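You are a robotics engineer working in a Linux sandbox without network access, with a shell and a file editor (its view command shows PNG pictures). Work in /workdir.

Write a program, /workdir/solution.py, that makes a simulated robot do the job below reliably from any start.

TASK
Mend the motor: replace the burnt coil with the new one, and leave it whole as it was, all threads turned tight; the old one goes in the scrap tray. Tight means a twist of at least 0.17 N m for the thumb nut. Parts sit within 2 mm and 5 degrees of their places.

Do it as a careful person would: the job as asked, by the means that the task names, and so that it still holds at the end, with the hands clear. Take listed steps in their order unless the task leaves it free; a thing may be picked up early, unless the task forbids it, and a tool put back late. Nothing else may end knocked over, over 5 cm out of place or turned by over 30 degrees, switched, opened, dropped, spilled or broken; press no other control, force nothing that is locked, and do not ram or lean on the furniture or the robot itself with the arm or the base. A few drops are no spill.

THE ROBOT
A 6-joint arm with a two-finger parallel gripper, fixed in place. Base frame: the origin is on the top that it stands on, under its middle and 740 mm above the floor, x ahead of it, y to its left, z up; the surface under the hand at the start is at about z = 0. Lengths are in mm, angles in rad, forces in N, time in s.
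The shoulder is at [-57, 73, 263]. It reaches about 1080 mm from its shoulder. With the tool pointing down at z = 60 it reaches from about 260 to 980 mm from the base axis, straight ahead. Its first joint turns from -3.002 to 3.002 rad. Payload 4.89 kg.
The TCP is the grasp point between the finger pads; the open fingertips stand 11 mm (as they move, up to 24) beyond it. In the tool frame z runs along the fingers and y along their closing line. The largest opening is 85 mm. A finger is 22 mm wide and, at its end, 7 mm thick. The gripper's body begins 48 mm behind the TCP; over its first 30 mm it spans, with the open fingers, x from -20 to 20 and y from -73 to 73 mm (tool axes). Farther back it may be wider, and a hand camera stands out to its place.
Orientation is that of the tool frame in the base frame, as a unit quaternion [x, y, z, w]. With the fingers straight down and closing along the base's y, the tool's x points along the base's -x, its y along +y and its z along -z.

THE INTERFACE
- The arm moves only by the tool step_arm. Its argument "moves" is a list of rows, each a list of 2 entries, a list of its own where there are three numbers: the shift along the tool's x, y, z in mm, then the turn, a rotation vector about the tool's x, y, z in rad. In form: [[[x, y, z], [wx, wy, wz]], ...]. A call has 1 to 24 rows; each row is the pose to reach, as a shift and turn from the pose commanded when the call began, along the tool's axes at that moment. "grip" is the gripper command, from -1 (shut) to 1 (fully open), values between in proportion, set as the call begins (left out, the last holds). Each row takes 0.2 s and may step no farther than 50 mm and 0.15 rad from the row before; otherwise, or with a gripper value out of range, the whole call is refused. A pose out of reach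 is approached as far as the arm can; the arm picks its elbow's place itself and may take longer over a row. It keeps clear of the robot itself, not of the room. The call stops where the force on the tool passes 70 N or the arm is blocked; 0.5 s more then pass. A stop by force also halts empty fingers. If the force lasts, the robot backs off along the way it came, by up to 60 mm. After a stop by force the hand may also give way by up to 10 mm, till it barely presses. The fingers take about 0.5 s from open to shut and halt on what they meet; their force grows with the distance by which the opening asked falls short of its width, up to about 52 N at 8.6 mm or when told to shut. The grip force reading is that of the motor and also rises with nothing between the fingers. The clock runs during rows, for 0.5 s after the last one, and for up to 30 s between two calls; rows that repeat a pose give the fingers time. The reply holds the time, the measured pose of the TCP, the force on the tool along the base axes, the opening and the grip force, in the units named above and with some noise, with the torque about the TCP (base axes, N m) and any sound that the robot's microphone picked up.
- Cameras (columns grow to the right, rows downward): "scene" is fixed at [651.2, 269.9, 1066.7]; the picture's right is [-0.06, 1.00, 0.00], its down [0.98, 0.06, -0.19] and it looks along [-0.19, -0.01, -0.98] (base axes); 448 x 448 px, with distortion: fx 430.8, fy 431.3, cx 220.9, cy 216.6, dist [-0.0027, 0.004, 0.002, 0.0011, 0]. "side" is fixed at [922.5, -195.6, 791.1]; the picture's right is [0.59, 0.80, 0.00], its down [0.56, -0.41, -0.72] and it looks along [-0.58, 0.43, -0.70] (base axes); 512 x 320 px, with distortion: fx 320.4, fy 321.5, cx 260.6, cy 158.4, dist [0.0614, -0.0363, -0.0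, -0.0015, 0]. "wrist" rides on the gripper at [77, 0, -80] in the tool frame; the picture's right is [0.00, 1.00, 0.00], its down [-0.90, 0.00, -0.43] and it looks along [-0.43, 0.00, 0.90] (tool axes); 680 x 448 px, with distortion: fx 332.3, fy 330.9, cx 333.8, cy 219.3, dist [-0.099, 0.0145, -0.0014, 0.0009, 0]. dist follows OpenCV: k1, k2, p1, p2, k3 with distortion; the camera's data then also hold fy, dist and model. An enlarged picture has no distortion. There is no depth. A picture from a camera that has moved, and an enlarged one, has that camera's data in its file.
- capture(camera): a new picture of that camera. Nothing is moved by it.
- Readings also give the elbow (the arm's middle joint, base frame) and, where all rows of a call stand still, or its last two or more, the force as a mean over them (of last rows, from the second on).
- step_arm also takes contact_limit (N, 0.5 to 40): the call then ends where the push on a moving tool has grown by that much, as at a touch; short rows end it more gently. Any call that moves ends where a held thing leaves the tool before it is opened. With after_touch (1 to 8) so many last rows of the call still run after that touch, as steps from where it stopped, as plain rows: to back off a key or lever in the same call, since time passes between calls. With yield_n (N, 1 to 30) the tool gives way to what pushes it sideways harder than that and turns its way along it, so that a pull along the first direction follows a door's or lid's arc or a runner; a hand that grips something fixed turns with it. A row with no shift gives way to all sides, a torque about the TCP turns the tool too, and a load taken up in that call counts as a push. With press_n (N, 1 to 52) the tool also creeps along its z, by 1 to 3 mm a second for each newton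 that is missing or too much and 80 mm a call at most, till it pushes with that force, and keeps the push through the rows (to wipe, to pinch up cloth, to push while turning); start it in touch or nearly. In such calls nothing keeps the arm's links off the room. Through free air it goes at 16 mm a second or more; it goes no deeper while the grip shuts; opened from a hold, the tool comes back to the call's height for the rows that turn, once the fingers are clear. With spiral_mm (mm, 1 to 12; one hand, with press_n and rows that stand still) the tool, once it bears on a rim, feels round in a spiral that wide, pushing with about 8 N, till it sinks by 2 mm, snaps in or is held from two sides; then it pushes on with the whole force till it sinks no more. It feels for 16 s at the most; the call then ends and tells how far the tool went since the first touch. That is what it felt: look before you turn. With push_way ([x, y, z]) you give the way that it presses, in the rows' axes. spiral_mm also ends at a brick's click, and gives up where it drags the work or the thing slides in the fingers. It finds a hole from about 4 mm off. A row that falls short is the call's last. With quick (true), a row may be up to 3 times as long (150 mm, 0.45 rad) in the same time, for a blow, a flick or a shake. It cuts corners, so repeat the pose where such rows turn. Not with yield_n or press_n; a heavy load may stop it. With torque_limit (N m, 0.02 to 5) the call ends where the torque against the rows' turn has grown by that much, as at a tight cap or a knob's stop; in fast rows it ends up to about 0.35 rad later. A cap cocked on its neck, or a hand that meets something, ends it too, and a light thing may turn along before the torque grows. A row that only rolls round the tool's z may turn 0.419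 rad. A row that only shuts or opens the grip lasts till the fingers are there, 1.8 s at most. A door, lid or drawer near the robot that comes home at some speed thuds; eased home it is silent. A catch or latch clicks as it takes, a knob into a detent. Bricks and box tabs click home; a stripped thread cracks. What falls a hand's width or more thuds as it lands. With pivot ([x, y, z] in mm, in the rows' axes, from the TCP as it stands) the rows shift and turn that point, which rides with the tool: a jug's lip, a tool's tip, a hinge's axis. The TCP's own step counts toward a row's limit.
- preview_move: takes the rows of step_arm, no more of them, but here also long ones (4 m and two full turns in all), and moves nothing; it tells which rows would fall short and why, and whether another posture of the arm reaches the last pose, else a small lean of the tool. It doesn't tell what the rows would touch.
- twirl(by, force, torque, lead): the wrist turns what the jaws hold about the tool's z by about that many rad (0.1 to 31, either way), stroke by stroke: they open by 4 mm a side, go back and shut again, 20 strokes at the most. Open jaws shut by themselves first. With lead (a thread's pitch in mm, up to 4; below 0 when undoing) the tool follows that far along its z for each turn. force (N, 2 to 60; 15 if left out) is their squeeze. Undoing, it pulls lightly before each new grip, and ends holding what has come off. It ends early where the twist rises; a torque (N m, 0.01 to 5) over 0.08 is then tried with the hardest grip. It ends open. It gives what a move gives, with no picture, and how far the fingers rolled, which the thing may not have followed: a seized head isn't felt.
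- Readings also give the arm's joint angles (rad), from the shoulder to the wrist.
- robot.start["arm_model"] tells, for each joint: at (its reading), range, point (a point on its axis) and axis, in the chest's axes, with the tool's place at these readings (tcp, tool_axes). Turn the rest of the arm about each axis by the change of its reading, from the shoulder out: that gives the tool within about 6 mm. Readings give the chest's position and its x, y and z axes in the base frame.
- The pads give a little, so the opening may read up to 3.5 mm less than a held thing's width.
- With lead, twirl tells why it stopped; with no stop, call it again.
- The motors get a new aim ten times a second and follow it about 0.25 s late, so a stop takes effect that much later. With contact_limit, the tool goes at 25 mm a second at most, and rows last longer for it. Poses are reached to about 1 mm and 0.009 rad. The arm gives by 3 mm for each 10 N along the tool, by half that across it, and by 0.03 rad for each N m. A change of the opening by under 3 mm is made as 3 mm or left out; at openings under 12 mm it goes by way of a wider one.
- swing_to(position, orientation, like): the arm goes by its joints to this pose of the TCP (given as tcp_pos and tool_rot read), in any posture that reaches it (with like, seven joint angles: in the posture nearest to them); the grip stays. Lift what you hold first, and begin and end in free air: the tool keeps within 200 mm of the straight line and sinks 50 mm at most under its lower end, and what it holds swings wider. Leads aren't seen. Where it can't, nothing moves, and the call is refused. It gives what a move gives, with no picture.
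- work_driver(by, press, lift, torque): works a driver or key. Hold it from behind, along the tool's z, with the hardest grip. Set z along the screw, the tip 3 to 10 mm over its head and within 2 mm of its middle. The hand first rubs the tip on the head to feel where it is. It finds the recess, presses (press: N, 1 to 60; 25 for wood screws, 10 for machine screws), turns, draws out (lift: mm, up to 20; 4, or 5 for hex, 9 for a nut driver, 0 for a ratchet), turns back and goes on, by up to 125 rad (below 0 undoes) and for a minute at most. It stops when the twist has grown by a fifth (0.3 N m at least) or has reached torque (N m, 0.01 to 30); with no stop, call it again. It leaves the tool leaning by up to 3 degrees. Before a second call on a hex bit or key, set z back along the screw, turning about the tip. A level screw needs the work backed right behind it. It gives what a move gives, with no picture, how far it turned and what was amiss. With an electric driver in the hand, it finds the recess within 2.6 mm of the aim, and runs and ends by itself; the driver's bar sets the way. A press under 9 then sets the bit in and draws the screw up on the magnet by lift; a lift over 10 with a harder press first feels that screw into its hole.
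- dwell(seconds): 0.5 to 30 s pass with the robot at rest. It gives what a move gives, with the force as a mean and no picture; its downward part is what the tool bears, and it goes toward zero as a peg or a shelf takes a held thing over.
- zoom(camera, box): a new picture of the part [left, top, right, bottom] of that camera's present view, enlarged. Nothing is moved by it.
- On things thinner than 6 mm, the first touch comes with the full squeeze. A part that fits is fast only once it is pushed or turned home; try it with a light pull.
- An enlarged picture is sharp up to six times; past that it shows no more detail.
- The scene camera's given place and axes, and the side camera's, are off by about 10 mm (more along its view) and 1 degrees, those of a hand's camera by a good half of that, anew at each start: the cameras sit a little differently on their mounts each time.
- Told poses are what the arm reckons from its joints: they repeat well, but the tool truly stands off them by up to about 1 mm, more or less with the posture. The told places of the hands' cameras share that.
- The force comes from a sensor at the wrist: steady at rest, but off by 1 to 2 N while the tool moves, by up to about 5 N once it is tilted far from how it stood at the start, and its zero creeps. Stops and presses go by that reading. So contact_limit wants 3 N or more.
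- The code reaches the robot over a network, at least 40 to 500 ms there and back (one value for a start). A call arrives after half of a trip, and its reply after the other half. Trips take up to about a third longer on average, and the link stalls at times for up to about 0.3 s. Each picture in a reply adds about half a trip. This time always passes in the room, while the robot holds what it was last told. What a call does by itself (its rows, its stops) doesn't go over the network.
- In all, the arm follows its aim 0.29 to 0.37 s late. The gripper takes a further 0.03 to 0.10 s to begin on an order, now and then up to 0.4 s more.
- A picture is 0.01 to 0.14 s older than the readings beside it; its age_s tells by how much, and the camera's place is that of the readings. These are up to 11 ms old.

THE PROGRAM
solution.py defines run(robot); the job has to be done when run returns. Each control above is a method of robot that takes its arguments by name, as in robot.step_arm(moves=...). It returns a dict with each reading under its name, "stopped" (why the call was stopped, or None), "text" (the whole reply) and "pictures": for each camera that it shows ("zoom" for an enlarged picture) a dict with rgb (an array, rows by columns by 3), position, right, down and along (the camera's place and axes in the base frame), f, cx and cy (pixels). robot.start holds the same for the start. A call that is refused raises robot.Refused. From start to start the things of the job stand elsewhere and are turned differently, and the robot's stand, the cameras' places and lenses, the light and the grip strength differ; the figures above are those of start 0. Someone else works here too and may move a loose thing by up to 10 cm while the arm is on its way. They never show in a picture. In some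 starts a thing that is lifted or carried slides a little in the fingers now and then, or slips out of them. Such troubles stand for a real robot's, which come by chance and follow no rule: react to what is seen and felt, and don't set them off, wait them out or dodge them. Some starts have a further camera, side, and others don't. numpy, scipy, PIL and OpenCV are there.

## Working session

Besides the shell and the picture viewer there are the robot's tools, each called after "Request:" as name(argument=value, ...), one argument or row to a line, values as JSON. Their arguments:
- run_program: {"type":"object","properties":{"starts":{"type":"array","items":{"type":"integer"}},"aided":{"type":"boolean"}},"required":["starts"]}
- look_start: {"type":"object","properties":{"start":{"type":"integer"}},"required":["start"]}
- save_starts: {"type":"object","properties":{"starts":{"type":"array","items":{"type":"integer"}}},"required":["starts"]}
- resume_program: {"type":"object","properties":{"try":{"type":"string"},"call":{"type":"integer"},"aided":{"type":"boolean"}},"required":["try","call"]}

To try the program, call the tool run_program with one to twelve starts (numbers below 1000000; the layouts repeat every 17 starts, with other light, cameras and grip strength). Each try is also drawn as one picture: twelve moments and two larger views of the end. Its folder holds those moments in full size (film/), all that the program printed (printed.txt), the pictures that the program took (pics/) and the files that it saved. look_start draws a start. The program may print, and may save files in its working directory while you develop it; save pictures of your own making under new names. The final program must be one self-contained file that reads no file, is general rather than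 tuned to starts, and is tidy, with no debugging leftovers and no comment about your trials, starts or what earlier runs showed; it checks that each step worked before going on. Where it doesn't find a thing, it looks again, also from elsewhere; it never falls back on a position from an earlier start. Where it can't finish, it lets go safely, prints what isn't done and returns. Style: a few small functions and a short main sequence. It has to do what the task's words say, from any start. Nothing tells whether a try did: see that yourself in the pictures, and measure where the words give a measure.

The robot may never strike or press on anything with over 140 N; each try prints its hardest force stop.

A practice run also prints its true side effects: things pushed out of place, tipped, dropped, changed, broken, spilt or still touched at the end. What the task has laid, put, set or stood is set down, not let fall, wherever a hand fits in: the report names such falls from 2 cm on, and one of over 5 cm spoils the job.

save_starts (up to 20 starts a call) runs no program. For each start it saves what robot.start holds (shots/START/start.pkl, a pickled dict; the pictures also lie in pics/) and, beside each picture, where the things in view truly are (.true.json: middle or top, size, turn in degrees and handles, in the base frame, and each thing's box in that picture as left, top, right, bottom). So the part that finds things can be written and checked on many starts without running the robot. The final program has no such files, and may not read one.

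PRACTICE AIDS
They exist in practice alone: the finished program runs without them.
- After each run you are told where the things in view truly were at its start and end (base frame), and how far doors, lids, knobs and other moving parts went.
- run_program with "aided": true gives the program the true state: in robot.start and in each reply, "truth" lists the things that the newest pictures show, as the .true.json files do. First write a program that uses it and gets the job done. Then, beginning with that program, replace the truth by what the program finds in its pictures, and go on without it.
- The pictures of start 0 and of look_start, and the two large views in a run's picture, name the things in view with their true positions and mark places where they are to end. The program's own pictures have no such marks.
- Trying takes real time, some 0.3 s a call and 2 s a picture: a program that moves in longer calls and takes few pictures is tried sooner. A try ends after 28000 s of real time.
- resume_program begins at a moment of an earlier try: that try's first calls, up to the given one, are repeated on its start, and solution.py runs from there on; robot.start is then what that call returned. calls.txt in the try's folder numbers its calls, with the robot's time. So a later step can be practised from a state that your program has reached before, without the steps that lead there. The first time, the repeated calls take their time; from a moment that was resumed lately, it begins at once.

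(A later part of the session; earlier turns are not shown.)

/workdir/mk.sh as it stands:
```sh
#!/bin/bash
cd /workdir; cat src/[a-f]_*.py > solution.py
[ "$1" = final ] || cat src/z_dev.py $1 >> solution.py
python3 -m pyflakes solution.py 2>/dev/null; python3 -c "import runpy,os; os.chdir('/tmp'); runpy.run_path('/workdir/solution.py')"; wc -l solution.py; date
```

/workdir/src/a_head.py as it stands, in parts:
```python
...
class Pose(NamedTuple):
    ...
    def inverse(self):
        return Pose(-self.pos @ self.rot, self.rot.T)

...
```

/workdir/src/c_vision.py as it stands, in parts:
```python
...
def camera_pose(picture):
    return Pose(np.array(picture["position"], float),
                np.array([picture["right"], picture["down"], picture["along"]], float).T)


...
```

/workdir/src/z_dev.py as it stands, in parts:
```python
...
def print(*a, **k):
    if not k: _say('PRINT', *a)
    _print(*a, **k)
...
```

View /workdir/v/a.png

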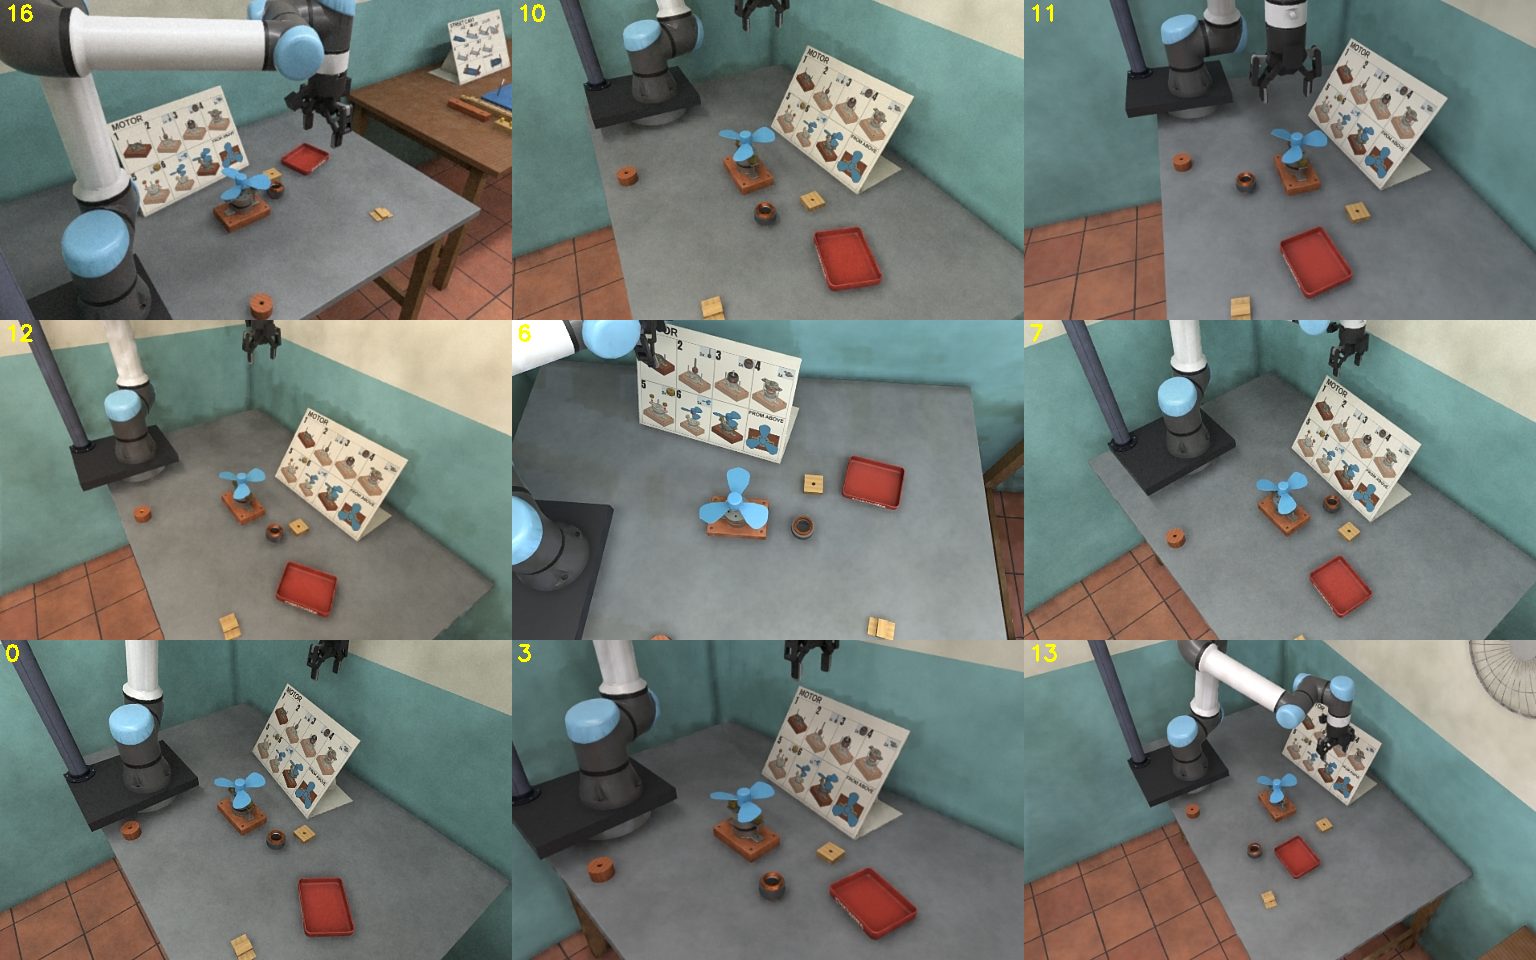

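```bash
cd /workdir && cat > dev/peek.py <<'EOF'


def run(robot):
    tcp = np.array(robot.start['tcp_pos'])
    for cam in ('side', 'scene'):
        try: p = robot.capture(camera=cam)['pictures'][cam]
        except robot.Refused: continue
        s = camera_pose(p).inverse()(tcp); u = s[:2] / s[2] * p['f'] + [p['cx'], p['cy']]
        size = np.array(p['rgb'].shape[1::-1]); c = np.clip(u - size / 6, 0, size - size / 3)
        robot.zoom(camera=cam, box=np.r_[c, c + size / 3].astype(int).tolist())
    robot.capture(camera='wrist')
EOF
./mk.sh dev/peek.py; grep -E ' #(21[3-9]|22[01]|2[45][0-9]) ' runs/036_start54/log.txt | grep -v '  step' | cut -c1-200
```

```text
1272 solution.py
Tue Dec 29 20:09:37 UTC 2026
 392.8 #217   sight thumb nut [215, 217] [451.73 136.52  11.84] tilt 90.0 yaw 40.2 0.75
 392.8 #217  examine thumb nut [451.66 136.53  12.3 ] tilt 90.0 yaw 40.3 mid [456.86 130.39  12.3 ] TRUE [457.0, 129.0, 12.0] tilt 90 yaw -140.0 z [-5.0, 28.0] | [396.0, 200.0, 93.0] tilt 0 yaw 0.0 z 
 392.8 #218  grasp thumb nut [465.13 120.62  29.18] [130.27 -31.51]
 450.0 #248  set [554.78 200.56   0.  ] [ 0.   58.63]
 456.8 #253   sight thumb nut [251, 253] [555.69 200.99   0.01] tilt 0.0 yaw 7.8 0.92
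 456.8 #253  examine thumb nut [555.67 201.01   0.1 ] tilt 0.0 yaw 8.1 mid [555.67 201.01   8.15] TRUE [556.0, 200.0, 8.0] tilt 0 yaw 113.0 z [0.0, 16.0] | [396.0, 200.0, 93.0] tilt 0 yaw 0.0 z [85.0,
 456.8 #254  grasp thumb nut [555.67 201.01  30.4 ] [ 0. -0.]
```

Request:
resume_program(
  try="036_start54",
  call=238,
  aided=true,
)

```text
start 54: the program ran to its end; ended at 433 s after 5 calls; force stops 0; side effects: motor coil is still touched; motor nut0 is still touched; picture: runs/037_start54/film.png
truly, at the start (base frame, mm): new coil middle [528.0, 122.0, 20.0], turned -177.0 degrees; motor cover middle [350.0, 200.0, 81.0], turned 0.0 degrees; thumb nut middle [304.0, 200.0, 93.0], turned 0.0 degrees; thumb nut middle [396.0, 200.0, 93.0], turned 0.0 degrees; fan propeller middle [349.0, 214.0, 134.0], turned 0.0 degrees; burnt coil middle [350.0, 200.0, 58.0], turned 0.0 degrees; motor scrap top [701.0, 248.0, 4.0], turned -13.0 degrees
truly, at the end (base frame, mm): motor rotor middle [350.0, 200.0, 86.0], turned 0.0 degrees; new coil middle [528.0, 122.0, 20.0], turned -177.0 degrees; motor cover middle [350.0, 200.0, 81.0], turned 0.0 degrees; thumb nut middle [483.0, 85.0, 32.0], turned 113.0 degrees; thumb nut middle [396.0, 200.0, 93.0], turned 0.0 degrees; fan propeller middle [384.0, 30.0, 18.0], turned 0.0 degrees; burnt coil middle [350.0, 200.0, 58.0], turned 0.0 degrees; motor scrap top [701.0, 248.0, 4.0], turned -13.0 degrees; rotor stand middle [540.0, 310.0, 8.0], turned 0.0 degrees; washer rest middle [710.0, -40.0, 7.0], turned -9.0 degrees; scrap tray middle [701.0, 248.0, 13.0], turned -13.0 degrees; pivot block middle [210.0, -120.0, 15.0], turned -14.0 degrees
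```

```bash
cd /workdir && python3 - <<'EOF'
import cv2,glob,numpy as np
fs=sorted(glob.glob('/workdir/runs/037_start54/pics/*.png'))[-5:]; print(fs)
ims=[cv2.imread(f) for f in fs if 'zoom' in f or 'wrist' in f]
cv2.imwrite('/workdir/v/a.png',np.hstack([cv2.resize(i,(int(i.shape[1]*400/i.shape[0]),400)) for i in ims]))
EOF
```

```text
['/workdir/runs/037_start54/pics/279_side.png', '/workdir/runs/037_start54/pics/280_zoom.png', '/workdir/runs/037_start54/pics/281_scene.png', '/workdir/runs/037_start54/pics/282_zoom.png', '/workdir/runs/037_start54/pics/283_wrist.png']
```

View /workdir/v/a.png

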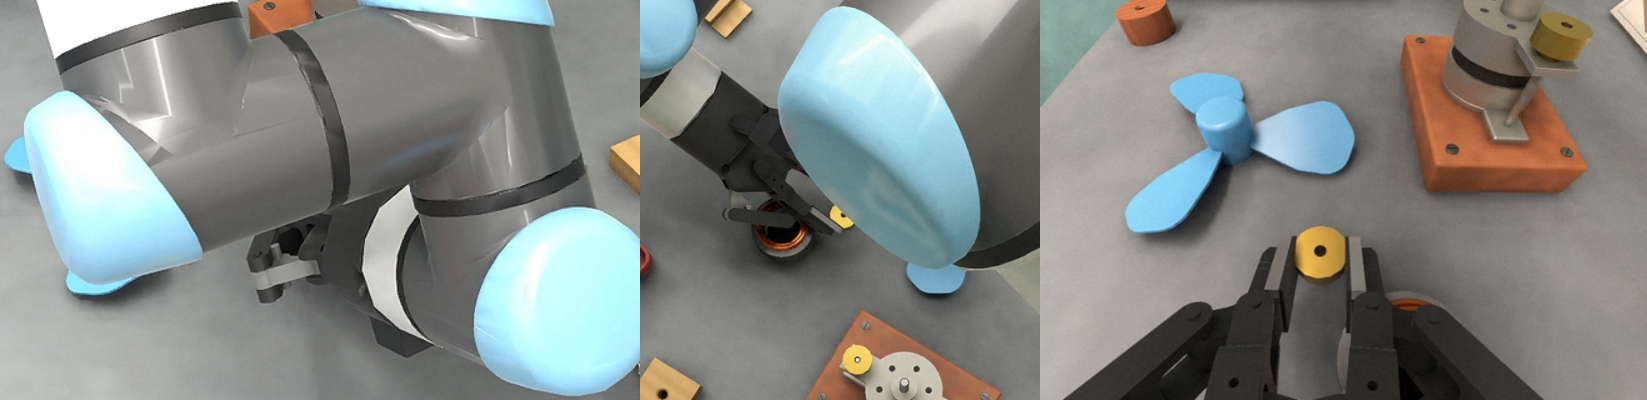

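```bash
cd /workdir && wc -l src/*.py && cat src/a_head.py src/b_parts.py
```

```text
   89 src/a_head.py
  167 src/b_parts.py
  216 src/c_vision.py
  128 src/d_arm.py
  287 src/e_hands.py
  297 src/f_job.py
   77 src/z_dev.py
 1261 total
"""Mend the fan motor: swap the burnt coil for the new one and put everything back.

Lengths are in mm, angles in rad, forces in N. A part's own frame has its origin
at the middle of its foot, with z up along its axis.
"""
from dataclasses import dataclass
from itertools import product
from typing import NamedTuple

import cv2
import numpy as np
from scipy.ndimage import map_coordinates, maximum_filter
from scipy.signal import fftconvolve
from scipy.spatial import ConvexHull
from scipy.spatial.transform import Rotation

# ---------------------------------------------------------------- geometry

UP = np.array([0.0, 0.0, 1.0])
ZERO = np.zeros(3)


def turn(vector):
    return Rotation.from_rotvec(vector).as_matrix()


def rotvec(matrix):
    return Rotation.from_matrix(matrix).as_rotvec()


def wrap(angle, period=2 * np.pi):
    return (angle + period / 2) % period - period / 2


def heading(angle):
    return np.array([np.cos(angle), np.sin(angle), 0.0])


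def bearing(vector):
    return np.arctan2(vector[1], vector[0])


def level(point, height=0.0):
    return np.array([point[0], point[1], height], float)


def apart(one, other):
    """Distance between two points, as seen from above."""
    return np.hypot(one[0] - other[0], one[1] - other[1])


def tool_axes(yaw, pitch=0.0):
    """The tool pointing down, turned about the vertical, then pitched about its closing line."""
    return turn(yaw * UP) @ np.diag([-1.0, 1.0, -1.0]) @ turn([0, pitch, 0])


class Pose(NamedTuple):
    pos: np.ndarray
    rot: np.ndarray

    def __call__(self, points):
        return self.pos + np.asarray(points, float) @ self.rot.T

    def __matmul__(self, other):
        return Pose(self(other.pos), self.rot @ other.rot)

    def inverse(self):
        return Pose(-self.pos @ self.rot, self.rot.T)

    def nudged(self, change):
        return Pose(self.pos + change[:3], turn(change[3:]) @ self.rot)

    @property
    def axis(self):
        return self.rot[:, 2]

    @property
    def tilt(self):
        return np.arccos(np.clip(self.rot[2, 2], -1, 1))

    @property
    def yaw(self):
        return bearing(self.rot[:, 0])


def upright(pos, yaw=0.0):
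    return Pose(np.array(pos, float), turn(yaw * UP))


# ---------------------------------------------------------------- the parts

# The motor: where its parts' feet sit and where they first meet it on their way down.
BASE_TOP, COIL_SEAT, COVER_SEAT, NUT_SEAT, PROPELLER_SEAT = 25.0, 38.0, 63.0, 85.0, 116.0
THREAD_TOP, STUD_TOP, SHAFT_TOP = 90.0, 99.0, 135.0
STUD, PITCH, TRAY_FLOOR = 46.0, 0.8, 4.0

# A tint is a measure of colour that is high on a surface and low around it.
TINTS = {"blue": lambda rgb: rgb @ [-1, 0, 1],
         "red": lambda rgb: rgb @ [1, -2, 1],
         "copper": lambda rgb: rgb @ [1, -1, 0],
         "brass": lambda rgb: rgb @ [-0.6, 1.6, -1] / (rgb.mean(-1) + 0.2),
         "light": lambda rgb: rgb.min(-1),
         "dark": lambda rgb: rgb.min(-1) - 2 * rgb.max(-1)}


class Solid:
    """A convex piece of a part. Without a tint, any edge may be its outline."""

    def __init__(self, points, tint=None):
        self.points, self.tint = np.asarray(points, float), tint
        self.planes = np.unique(ConvexHull(self.points).equations.round(3), axis=0)

    def entry(self, eye, points):
        """How far along the way from the eye to each point its ray enters; inf where it misses."""
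        rate = (points - eye) @ self.planes[:, :3].T + 1e-9
        reach = -(self.planes[:, :3] @ eye + self.planes[:, 3] + 0.3) / rate
        near = np.where(rate < 0, reach, 0).max(-1)
        return np.where(near < np.where(rate > 0, reach, np.inf).min(-1), near, np.inf)

    def gap(self, points):
        """About how far the nearest of the points is from it; below 0 inside."""
        return (points @ self.planes[:, :3].T + self.planes[:, 3]).max(1).min()


def prism(outline, low, high):
    return np.array([(x, y, z) for x, y in outline for z in (low, high)], float)


def cylinder(radius, low, high, middle=ZERO):
    return prism([radius * heading(a)[:2] for a in np.arange(32) * np.pi / 16], low, high) + middle


def box(x, y, z):
    return prism([(a, b) for a in x for b in y], *z)


def propeller_solids():
    outline = [(16, -8.5), (50, -25.5), (70, -28.3), (77, -26.3), (82, -22), (88, -3), (88, 2),
               (80, 20), (76, 25), (71, 28), (65, 28.8), (41, 22), (16, 8.5)]
    blade = prism(outline, -0.7, 0.7) @ turn([0.28, 0, 0]).T + 11.3 * UP
    hub = np.vstack([cylinder(17, 0, 32), cylinder(14, 0, 36)])
    return [Solid(hub, "blue")] + [Solid(blade @ turn(k * 2 * np.pi / 3 * UP).T, "blue") for k in range(3)]


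def nut_solids():
    holes = [Solid(cylinder(2.7, z, z + 0.1), "dark") for z in (-0.1, 16)]
    rims = [Solid(cylinder(radius, z, z + 0.1)) for radius, z in ((6.5, 0), (12.3, 5), (12.3, 15.9))]
    return [Solid(cylinder(12.3, 5, 16), "brass"), Solid(cylinder(6.5, 0, 5), "brass"), *holes, *rims]


def vent_solids():
    return [Solid(cylinder(2.6, 22, 22.1, 21 * heading((2 * k + 1) * np.pi / 6)), "dark") for k in range(6)]


def cover_solids():
    ears = [Solid(box(x, (-12, 12), (19, 22))) for x in ((-57.5, -31), (31, 57.5))]
    holes = [Solid(cylinder(3.3, 18.9, 19, (x, 0, 0)), "dark") for x in (-STUD, STUD)]
    rims = [Solid(cylinder(radius, -0.1, 0)) for radius in (33, 30)]
    body = [Solid(cylinder(33, 0, 22)), Solid(cylinder(11, 22, 35)), Solid(cylinder(4.2, 35, 35.1), "dark")]
    return vent_solids() + ears + holes + rims + body


class Grip(NamedTuple):
    width: float   # the part's diameter where the fingers take it,
    waist: float   # the height of that place over its foot,
    depth: float   # and how far behind it the TCP stays

    @property
    def height(self):
        return self.waist + self.depth


@dataclass(eq=False)
class Part:
    name: str
    solids: list
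    tint: str                 # it is sought by this tint,
    band: tuple               # between these two radii at this height,
    lobes: int = 0            # all the way round or in so many lobes
    period: float = 0.0       # the turn after which it looks the same; 0 for a round part
    tilts: tuple = (0.0,)     # the tilts at which it rests on a level top
    grip: Grip = None         # how it is taken from above
    belly: Grip = None        # and how when it has fallen over
    home: Pose = None         # its pose in the motor
    pose: Pose = None         # where it was last known to be
    mounted: bool = False

    def __post_init__(self):
        self.corners = np.vstack([ZERO] + [solid.points for solid in self.solids])
        self.size = np.linalg.norm(self.corners[:, :2], axis=1).max()
        self.height = self.corners[:, 2].max()

    def middle(self, pose):
        return pose(self.height / 2 * UP)

    def lowest(self, pose):
        return pose(self.corners)[:, 2].min()

    def resting(self, rot, place):
        """Its pose with this attitude, its middle over place and its lowest point at place's height."""
        turned = self.corners @ rot.T
        return Pose(place - level(rot[:, 2] * self.height / 2, turned[:, 2].min()), rot)


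def propeller():
    return Part("propeller", propeller_solids(), "blue", (45, 80, 11), lobes=3, period=2 * np.pi / 3,
                tilts=(0, np.pi), grip=Grip(34, 27, 15.5), belly=Grip(34, 1, 20))


def thumb_nut():
    return Part("thumb nut", nut_solids(), "brass", (0, 12, 13), tilts=(0, np.pi, np.pi / 2, 0.71),
                grip=Grip(24, 10.5, 19.8), belly=Grip(24, 10.5, 19.8))


def cover():
    return Part("cover", cover_solids(), "light", (0, 32, 25), period=np.pi, tilts=(0, np.pi, np.pi / 2),
                grip=Grip(22, 28.5, 19.5), belly=Grip(66, 7, 10))


def coil(name, core, winding, band):
    solids = [Solid(cylinder(29, 8, 32), core), *(Solid(cylinder(23.8, z, z + 7), winding) for z in (1, 32))]
    return Part(name, solids, winding, band, tilts=(0, np.pi / 2), grip=Grip(48, 36, 18.4), belly=Grip(58, 20, 10))


def new_coil():
    return coil("new coil", None, "copper", (18, 24, 39))


def burnt_coil():
    return coil("burnt coil", "dark", "dark", (0, 27, 32))


def scrap_tray():
    corners = [cylinder(12, 0, 25, np.array([x, y, 0])) for x in (-63, 63) for y in (-48, 48)]
    return Part("scrap tray", [Solid(np.vstack(corners), "red")], "red", (30, 66, 12), period=np.pi)


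def shut_cover():
    """The cover as it looks with both nuts on it."""
    nuts = [Solid(nut_solids()[0].points + [x, 0, NUT_SEAT - COVER_SEAT], "brass") for x in (-STUD, STUD)]
    return Part("motor", vent_solids() + nuts, "light", (0, 32, 25))


def motor_solids():
    """What stays of the motor when it is taken apart: base, housing, rotor, shaft and studs."""
    return [Solid(box((-75, 75), (-50, 50), (0, BASE_TOP))), Solid(cylinder(33, BASE_TOP, 52)),
            Solid(box((-58, 58), (-12, 12), (BASE_TOP, 52))), Solid(cylinder(16, 52, 72)),
            Solid(cylinder(4, 72, SHAFT_TOP)),
            *(Solid(cylinder(3, 52, STUD_TOP, np.array([x, 0, 0]))) for x in (-STUD, STUD))]


def backdrop_solids():
    """The room behind the motor that the leaflet and the wall take up."""
    return [Solid(np.vstack([box((-900, 900), (250, 900), (-9, 0)), box((-900, 900), (340, 900), (300, 900))]))]
```

```bash
cd /workdir && cat src/c_vision.py src/d_arm.py
```

```text
# ---------------------------------------------------------------- pictures


def fingertip(opening):
    """How far the fingertips stand beyond the TCP."""
    return 57.15 * np.sqrt(1 - (0.636 - (85 - opening) / 114.3) ** 2) - 33.1


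def finger_solids(opening):
    inner, tip = opening / 2 - 1, fingertip(opening) + 1
    finger = np.vstack([box((-13, 13), (inner, inner + 12), (tip - 1, tip)), box((-22, 22), (inner, 78), (-49, -48))])
    return [Solid(finger), Solid(finger * [1, -1, 1])]


def camera_pose(picture):
    return Pose(np.array(picture["position"], float),
                np.array([picture["right"], picture["down"], picture["along"]], float).T)


class Shot:
    """A wrist picture, scaled so that the grey table is white.
    Its screens are the things known to block the view, each a pose and its solids."""

    def __init__(self, picture, mount, screens, zoom):
        self.camera, self.mount = camera_pose(picture), mount
        self.grain = np.sqrt(zoom)   # the pixels that count as one where edges are sought
        self.focal = np.array([picture["f"], picture.get("fy", picture["f"])])
        self.middle = np.array([picture["cx"], picture["cy"]])
        self.dist = np.array(picture.get("dist", [0] * 5), float)
        rgb = picture["rgb"].astype(np.float32)
        high, low = rgb.max(2), rgb.min(2)
        grey = (high - low < 0.25 * high) & (high > 55)
        self.rgb = rgb / (np.median(rgb[grey], 0) if grey.any() else np.float32(128))
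        self.depth = self.depth_of(screens)

    def depth_of(self, screens):
        """For every other pixel, how far along the view the nearest screen is."""
        pixels = np.moveaxis(np.mgrid[:self.rgb.shape[1]:2, :self.rgb.shape[0]:2], 0, -1)
        flat = cv2.undistortPoints(((pixels - self.middle) / self.focal).reshape(-1, 1, 2), np.eye(3), self.dist)
        rays = self.lens()(np.c_[flat[:, 0], np.ones(len(flat))]).reshape(*pixels.shape[:2], 3)
        depth = np.full(pixels.shape[:2], np.inf)
        for pose, solids in screens:
            for solid in solids:
                corners = np.maximum(self.project(pose(solid.points)) / 2, 0).astype(int)
                patch = tuple(map(slice, corners.min(0), corners.max(0) + 2))
                entry = solid.entry(pose.inverse()(self.lens().pos), pose.inverse()(rays[patch]))
                depth[patch] = np.minimum(depth[patch], entry)
        return depth

    def lens(self, change=0.0):
        """The camera's true pose: the told one, corrected by the error of its mount."""
        mount = self.mount + change
        return self.camera @ Pose(mount[:3], turn(mount[3:]))

    def project(self, points, change=0.0):
        seen = self.lens(change).inverse()(points)
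        x, y = (np.clip(seen[..., k] / np.maximum(seen[..., 2], 1), -1.6, 1.6) for k in (0, 1))
        k1, k2, p1, p2, k3 = self.dist
        r2 = x * x + y * y
        scale = 1 + r2 * (k1 + r2 * (k2 + r2 * k3)) + 2 * p1 * y + 2 * p2 * x
        return np.stack([x * scale + p2 * r2, y * scale + p1 * r2], -1) * self.focal + self.middle

    def shows(self, points):
        """Which points are inside the picture and not behind a screen."""
        cells = np.rint(self.project(points) / 2).astype(int)
        inner = np.clip(cells, 2, np.array(self.depth.shape) - 3)
        in_front = self.lens().inverse()(points)[..., 2] < self.depth[inner[..., 0], inner[..., 1]] + 3
        return (cells == inner).all(-1) & in_front

    def colours(self, pixels):
        at = [pixels[..., 1], pixels[..., 0]]
        return np.stack([map_coordinates(self.rgb[..., k], at, order=1, mode="nearest") for k in range(3)], -1)

    def top_view(self, middle, half, step):
        """The level plane through middle: its points, their colours, and which of them are shown."""
        x, y = np.mgrid[-half:half + step / 2:step, -half:half + step / 2:step]
        points = middle + np.stack([x, y, 0 * x], -1)
        return points, self.colours(self.project(points)), self.shows(points)


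def outline(solid, part, pose, shot):
    """The points of a solid's outline that stand out from the rest of the part, in the part's frame,
    and their outward normals in the picture."""
    pixels = shot.project(pose(solid.points)).astype(np.float32)
    loop = cv2.convexHull(pixels, clockwise=False, returnPoints=False)[:, 0]
    loop = np.r_[loop, loop[0]]
    sides = np.diff(pixels[loop], axis=0)
    lengths = np.linalg.norm(sides, axis=1) + 1e-6
    ends = np.r_[0, np.cumsum(lengths)]
    at = np.linspace(0, ends[-1], int(np.clip(ends[-1] / 4, 14, 60)), endpoint=False)
    points = np.stack([np.interp(at, ends, solid.points[loop, k]) for k in range(3)], 1)
    normals = (sides / lengths[:, None])[np.searchsorted(ends, at, "right") - 1] @ [[0, -1], [1, 0]]
    eye, nearest, keep = pose.inverse()(shot.lens().pos), np.full(len(at), np.inf), np.ones(len(at), bool)
    for other in part.solids:
        if other is not solid:
            entry = other.entry(eye, points)
            stands_out = (entry > 1) & (solid.tint is None or other.tint != solid.tint)
            keep, nearest = np.where(entry < nearest, stands_out, keep), np.minimum(nearest, entry)
    return points[keep], normals[keep]


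def find_edges(shot, pixels, normals, tint, reach):
    """How far out along each normal the nearest strong edge lies, and how strong it is."""
    along = np.arange(-reach - 1.5, reach + 1.6, 0.5)
    profile = shot.colours(pixels[:, None] + along[:, None] * normals[:, None])
    if tint:
        strength = TINTS[tint](profile[:, :-4]) - TINTS[tint](profile[:, 4:])
    else:
        strength = np.linalg.norm(profile[:, :-4] - profile[:, 4:], axis=2) / 1.7
    along = along[2:-2]
    at = 1 + (strength * np.exp(-0.5 * (along / (reach + 1)) ** 2))[:, 1:-1].argmax(1)
    before, peak, after = (strength[np.arange(len(at)), at + k] for k in (-1, 0, 1))
    shift = np.clip((after - before) / np.maximum(4 * peak - 2 * before - 2 * after, 1e-6), -1, 1)
    return along[at] + 0.5 * shift, peak


def edge_terms(part, pose, shot, reach):
    """For each outline point: its miss in px, its weight, whether it is shown, whether it has an edge,
    and how it moves with the part's pose and with the camera's mount."""
    found = []
    for solid in part.solids:
        points, normals = outline(solid, part, pose, shot)
        miss, strength = find_edges(shot, shot.project(pose(points)), normals * shot.grain, solid.tint, reach)
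        found.append((points, normals, miss, np.full(len(miss), 1.0 if solid.tint else 0.25), strength > 0.08))
    points, normals, miss, weight, strong = map(np.concatenate, zip(*found))
    pixels, steps, shown = shot.project(pose(points)), np.eye(6) * 1e-4, shot.shows(pose(points))
    moved = [shot.project(pose.nudged(s)(points)) for s in steps] + [shot.project(pose(points), s) for s in steps]
    return miss, weight, shown, strong & shown, ((np.array(moved) - pixels) * normals).sum(2).T / 1e-4 / shot.grain


# How far a pose may be expected to change in a fit: x, y, z and the turns about them.
FLAT = np.array([30, 30, 1e-3, 1e-5, 1e-5, 0.5])
RAISED = np.array([30, 30, 5, 1e-5, 1e-5, 0.5])
FREE = np.array([30, 30, 15, 0.3, 0.3, 0.5])
MOUNT = np.array([5, 5, 10, 0.01, 0.01, 0.01])
# How many pixels far a fit looks for edges, round after round.
NARROW, WIDE = (9, 6, 4, 3, 2, 2), (26, 18, 13, 9, 6, 4, 3, 2, 2)


def fit(part, pose, shots, freedom, reaches=NARROW, calibrate=False):
    """Moves the part's outline onto the edges in the pictures; with calibrate, the camera's mount as well.
    Returns the pose and the share of the outline that lies on edges."""
    spread = np.r_[freedom, MOUNT if calibrate else MOUNT * 1e-5]
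    total, score = np.r_[np.zeros(6), shots[0].mount * calibrate], 0.0
    for reach in reaches:
        terms = [edge_terms(part, pose, shot, reach) for shot in shots]
        miss, weight, shown, has_edge, slopes = map(np.concatenate, zip(*terms))
        score = weight[has_edge & (abs(miss) < 1.3)].sum() / max(weight[shown].sum(), 0.7 * weight.sum(), 1)
        change = np.zeros(12)
        for _ in range(4):
            trust = weight * has_edge / (1 + (4 * (miss - slopes @ change) / reach) ** 2)
            change = np.linalg.solve(slopes.T * trust @ slopes + np.diag(spread ** -2.0),
                                     slopes.T * trust @ miss - total / spread ** 2)
        total += change
        pose = pose.nudged(change[:6])
        shots[0].mount += change[6:] * calibrate
    return pose, score


def likely_places(part, shot, near, half):
    """Places around near where the picture has the part's pattern, best first, each with the pattern's turn."""
    inner, outer, height = part.band
    step = max(1.0, outer / 20, half / 200)
    points, colours, shown = shot.top_view(near + height * UP, half + outer, step)
    x, y = np.mgrid[-int(1.4 * outer / step):int(1.4 * outer / step) + 1,
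                    -int(1.4 * outer / step):int(1.4 * outer / step) + 1] * step
    radius = np.hypot(x, y)
    band, around = (inner <= radius) & (radius <= outer), radius <= 1.4 * outer
    if part.lobes:
        kernel = band * np.exp(1j * part.lobes * np.arctan2(-y, -x))
    else:
        kernel = band / band.sum() - around / around.sum()
    amount = TINTS[part.tint](colours)
    answer = fftconvolve((amount - np.median(amount)) * shown, kernel, "same")
    strength = (abs(answer) if part.lobes else answer) * shown
    peaks = np.argwhere((strength == maximum_filter(strength, int(outer / step))) & (strength > 0.2 * strength.max()))
    peaks = sorted(map(tuple, peaks), key=lambda at: -strength[at])[:6]
    return [(points[at] - height * UP, np.angle(answer[at]) / max(part.lobes, 1)) for at in peaks]


def guesses(part, place, yaw):
    """The ways in which a part whose pattern was seen at place may be resting there."""
    yaws = [yaw] if part.lobes or not part.period else np.arange(9) * np.pi / 9
    for tilt in part.tilts:
        for angle in np.arange(8) * np.pi / 4 if np.sin(tilt) > 0.1 else yaws:
            yield part.resting(turn(angle * UP) @ turn([tilt, 0, 0]), place)


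def settle(part, guess, shots, reaches=NARROW):
    """Fits a part that is thought to rest at the guess; a fit at another height scores less."""
    pose, score = fit(part, guess, shots, RAISED, reaches)
    return pose, score - np.clip(0.05 * (abs(part.lowest(pose) - part.lowest(guess)) - 2), 0, 0.15)


def best(found):
    return max(found, key=lambda pair: pair[1])


def sightings(part, shots, near, half, count=6):
    """The poses around near at which the pictures may show the part, with their scores, best first."""
    reaches = WIDE if part.size > 80 else NARROW
    found = [best(settle(part, guess, shots, reaches) for guess in guesses(part, place, yaw))
             for place, yaw in likely_places(part, shots[-1], near, half)[:count]]
    return sorted(found, key=lambda pair: -pair[1])


def bare_table(shot, middle, half, step):
    """Points of the table around middle, and how far each is from anything that isn't bare table."""
    points, colours, shown = shot.top_view(level(middle), half, step)
    colours = cv2.blur(colours, (3, 3))
    light = colours.mean(2)
    bare = shown & (np.ptp(colours, axis=2) < 0.16 * light) & (light > 0.5) & (light < 1.55)
    room = cv2.distanceTransform(np.pad(bare, 1).astype(np.uint8), cv2.DIST_L2, 5)[1:-1, 1:-1] * step
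    return points.reshape(-1, 3), room.ravel()


# ---------------------------------------------------------------- the arm

STILL = (ZERO, ZERO)
WRIST_END = 2.8   # how far the last joint is turned either way
CLEAR = 185.0     # at this height the empty hand passes over the whole motor,
HIGH = 285.0      # and at this one over everything on the table
APPROACH = 45.0   # the last stretch to a part, along the tool
GIVE = 0.3        # mm by which the arm gives along the tool for each newton


class Mishap(Exception):
    """Something went wrong that another attempt may put right."""


class Arm:
    def __init__(self, robot):
        self.robot = robot
        self.mount = np.zeros(6)   # the error of the wrist camera's told pose
        self.load = None           # the part in the fingers
        self.hold = None           # and its pose in the tool's frame
        self.read(robot.start)
        self.aim = self.pose
        self.picture = robot.start["pictures"]["wrist"]
        self.camera = self.pose.inverse() @ camera_pose(self.picture)

    def read(self, reply):
        self.reply = reply
        self.pose = Pose(np.array(reply["tcp_pos"], float), Rotation.from_quat(reply["tool_rot"]).as_matrix())
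        self.width, self.wrist = reply["width"], reply["joint angles"][-1]
        rough = reply["joint angles"][0] - self.wrist
        self.yaw = rough + wrap(bearing(self.pose.rot[:, 1]) - np.pi / 2 - rough)
        self.pitch = np.arctan2(self.pose.rot[2, 0], -self.pose.rot[2, 2])

    def step(self, rows, opening=None, **options):
        """One call. Keeps track of the commanded pose and of the load; tells whether it ended early."""
        if opening is not None:
            options["grip"] = float(np.clip(opening / 42.5 - 1, -1, 1))
        self.read(self.robot.step_arm(moves=np.array(rows, float).tolist(), **options))
        aim = self.aim @ Pose(rows[-1][0], turn(rows[-1][1]))
        error = np.r_[self.pose.pos - aim.pos, rotvec(self.pose.rot @ aim.rot.T)]
        stopped = bool(self.reply["stopped"]) or np.linalg.norm(error[:3]) > 8
        self.aim = self.pose if stopped else aim.nudged(0.15 * error)
        if "press_n" in options:
            self.aim = self.pose.nudged(np.r_[0, 0, -GIVE * max(0.0, self.reply["ft_force"][2]), ZERO])
        if self.load and (self.width < self.load.grip.width - 6 or "left the tool" in str(self.reply["stopped"])):
            part, self.load = self.load, None
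            part.pose = upright(level(self.pose.pos))
            raise Mishap(f"the {part.name} slipped out of the fingers")
        return stopped

    def row_to(self, pos, yaw, pitch):
        row = self.aim.inverse() @ Pose(pos, tool_axes(yaw, pitch))
        return row.pos, rotvec(row.rot)

    def move(self, pos, yaw=None, pitch=0.0, stride=40.0, **options):
        """A straight move. With a contact_limit it tells whether it touched; without, it has to arrive."""
        here, goal = np.r_[self.aim.pos, self.yaw, self.pitch], np.r_[pos, self.yaw if yaw is None else yaw, pitch]
        count = int(max(np.linalg.norm((goal - here)[:3]) / stride, np.linalg.norm((goal - here)[3:]) / 0.13)) + 1
        way = [*np.linspace(here, goal, count + 1)[1:], goal]
        for stretch in np.array_split(way, len(way) // 23 + 1):
            if self.step([self.row_to(p[:3], *p[3:]) for p in stretch], **options):
                if "contact_limit" not in options:
                    raise Mishap("the arm was stopped on its way")
                return True
        return False

    def rise(self, height, **options):
        """Straight up to this height, if the tool is below it."""
        if self.aim.pos[2] < height - 1:
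            return self.move(level(self.aim.pos, height), self.yaw, self.pitch, **options)

    def travel(self, pos, yaw, pitch=0.0, over=CLEAR, **options):
        """Up to the height over, across, and down to pos."""
        if apart(pos, self.aim.pos) > 10 or abs(yaw - self.yaw) + abs(pitch - self.pitch) > 0.1:
            self.rise(over)
            self.move(level(pos, max(over, pos[2])), yaw, pitch, **options)
        if np.linalg.norm(pos - self.aim.pos) > 0.5:
            self.move(pos, yaw, pitch, **options)

    def roll(self, angle, screw=False, stride=0.4, **options):
        """Turns about the tool's axis, clockwise as seen from above; with screw it follows the thread."""
        sink = PITCH / (2 * np.pi) * screw
        turns = np.linspace(0, angle, int(abs(angle) / stride) + 2)[1:]
        return any(self.step([(a * sink * UP, a * UP) for a in stretch - (stretch[0] - turns[0])], **options)
                   for stretch in np.array_split(turns, len(turns) // 25 + 1))

    def jaws(self, opening):
        self.step([STILL], opening=opening)

    def shut(self, part, grip=None):
        self.jaws(0)
        if abs(self.width - (grip or part.grip).width) > 4:
            raise Mishap(f"the fingers missed the {part.name}")

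    def twirl(self, **options):
        self.read(self.robot.twirl(**options))
        self.aim = self.pose
        return self.reply

    def let_go(self):
        if self.load:
            self.load.pose, self.load = self.pose @ self.hold, None
        self.jaws(self.width + 18)

    def reaches(self, pos, yaw, pitch):
        """Whether the tool can come down to this pose along its axis, and go straight up from it."""
        back = pos - APPROACH * tool_axes(yaw, pitch)[:, 2]
        rows = [self.row_to(level(back, CLEAR), (self.yaw + yaw) / 2, 0.0)]
        rows += [self.row_to(point, yaw, pitch) for point in (level(back, CLEAR), back, pos, level(pos, CLEAR))]
        return "fall short" not in self.robot.preview_move(moves=np.array(rows).tolist())["text"]

    def look(self, screens=(), at=None, zoom=1.0):
        """A wrist picture; with zoom, one enlarged about the point at."""
        if zoom > 1:
            seen, size = (self.pose @ self.camera).inverse()(at), np.array(self.picture["rgb"].shape[1::-1])
            middle = seen[:2] / seen[2] * self.picture["f"] + [self.picture["cx"], self.picture["cy"]]
            corner = np.clip(middle - size / zoom / 2, 0, size - size / zoom)
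            frame = np.r_[corner, corner + size / zoom].astype(int).tolist()
            picture = self.robot.zoom(camera="wrist", box=frame)["pictures"]["zoom"]
        else:
            picture = self.robot.capture(camera="wrist")["pictures"]["wrist"]
        return Shot(picture, self.mount, [(self.pose, finger_solids(self.width)), *screens], zoom)

    def hover(self, place, height, yaw=0.0):
        """Takes the open hand to over place, or as near to that as the arm goes with ease."""
        reach = np.clip(apart(place, ZERO), 320 + height / 5, 960 - height / 2.5)
        yaw = np.clip(yaw, bearing(place) - 2.3, bearing(place) + 2.3)
        self.travel(reach * heading(bearing(place)) + height * UP, yaw, over=min(height, HIGH), opening=85)
```

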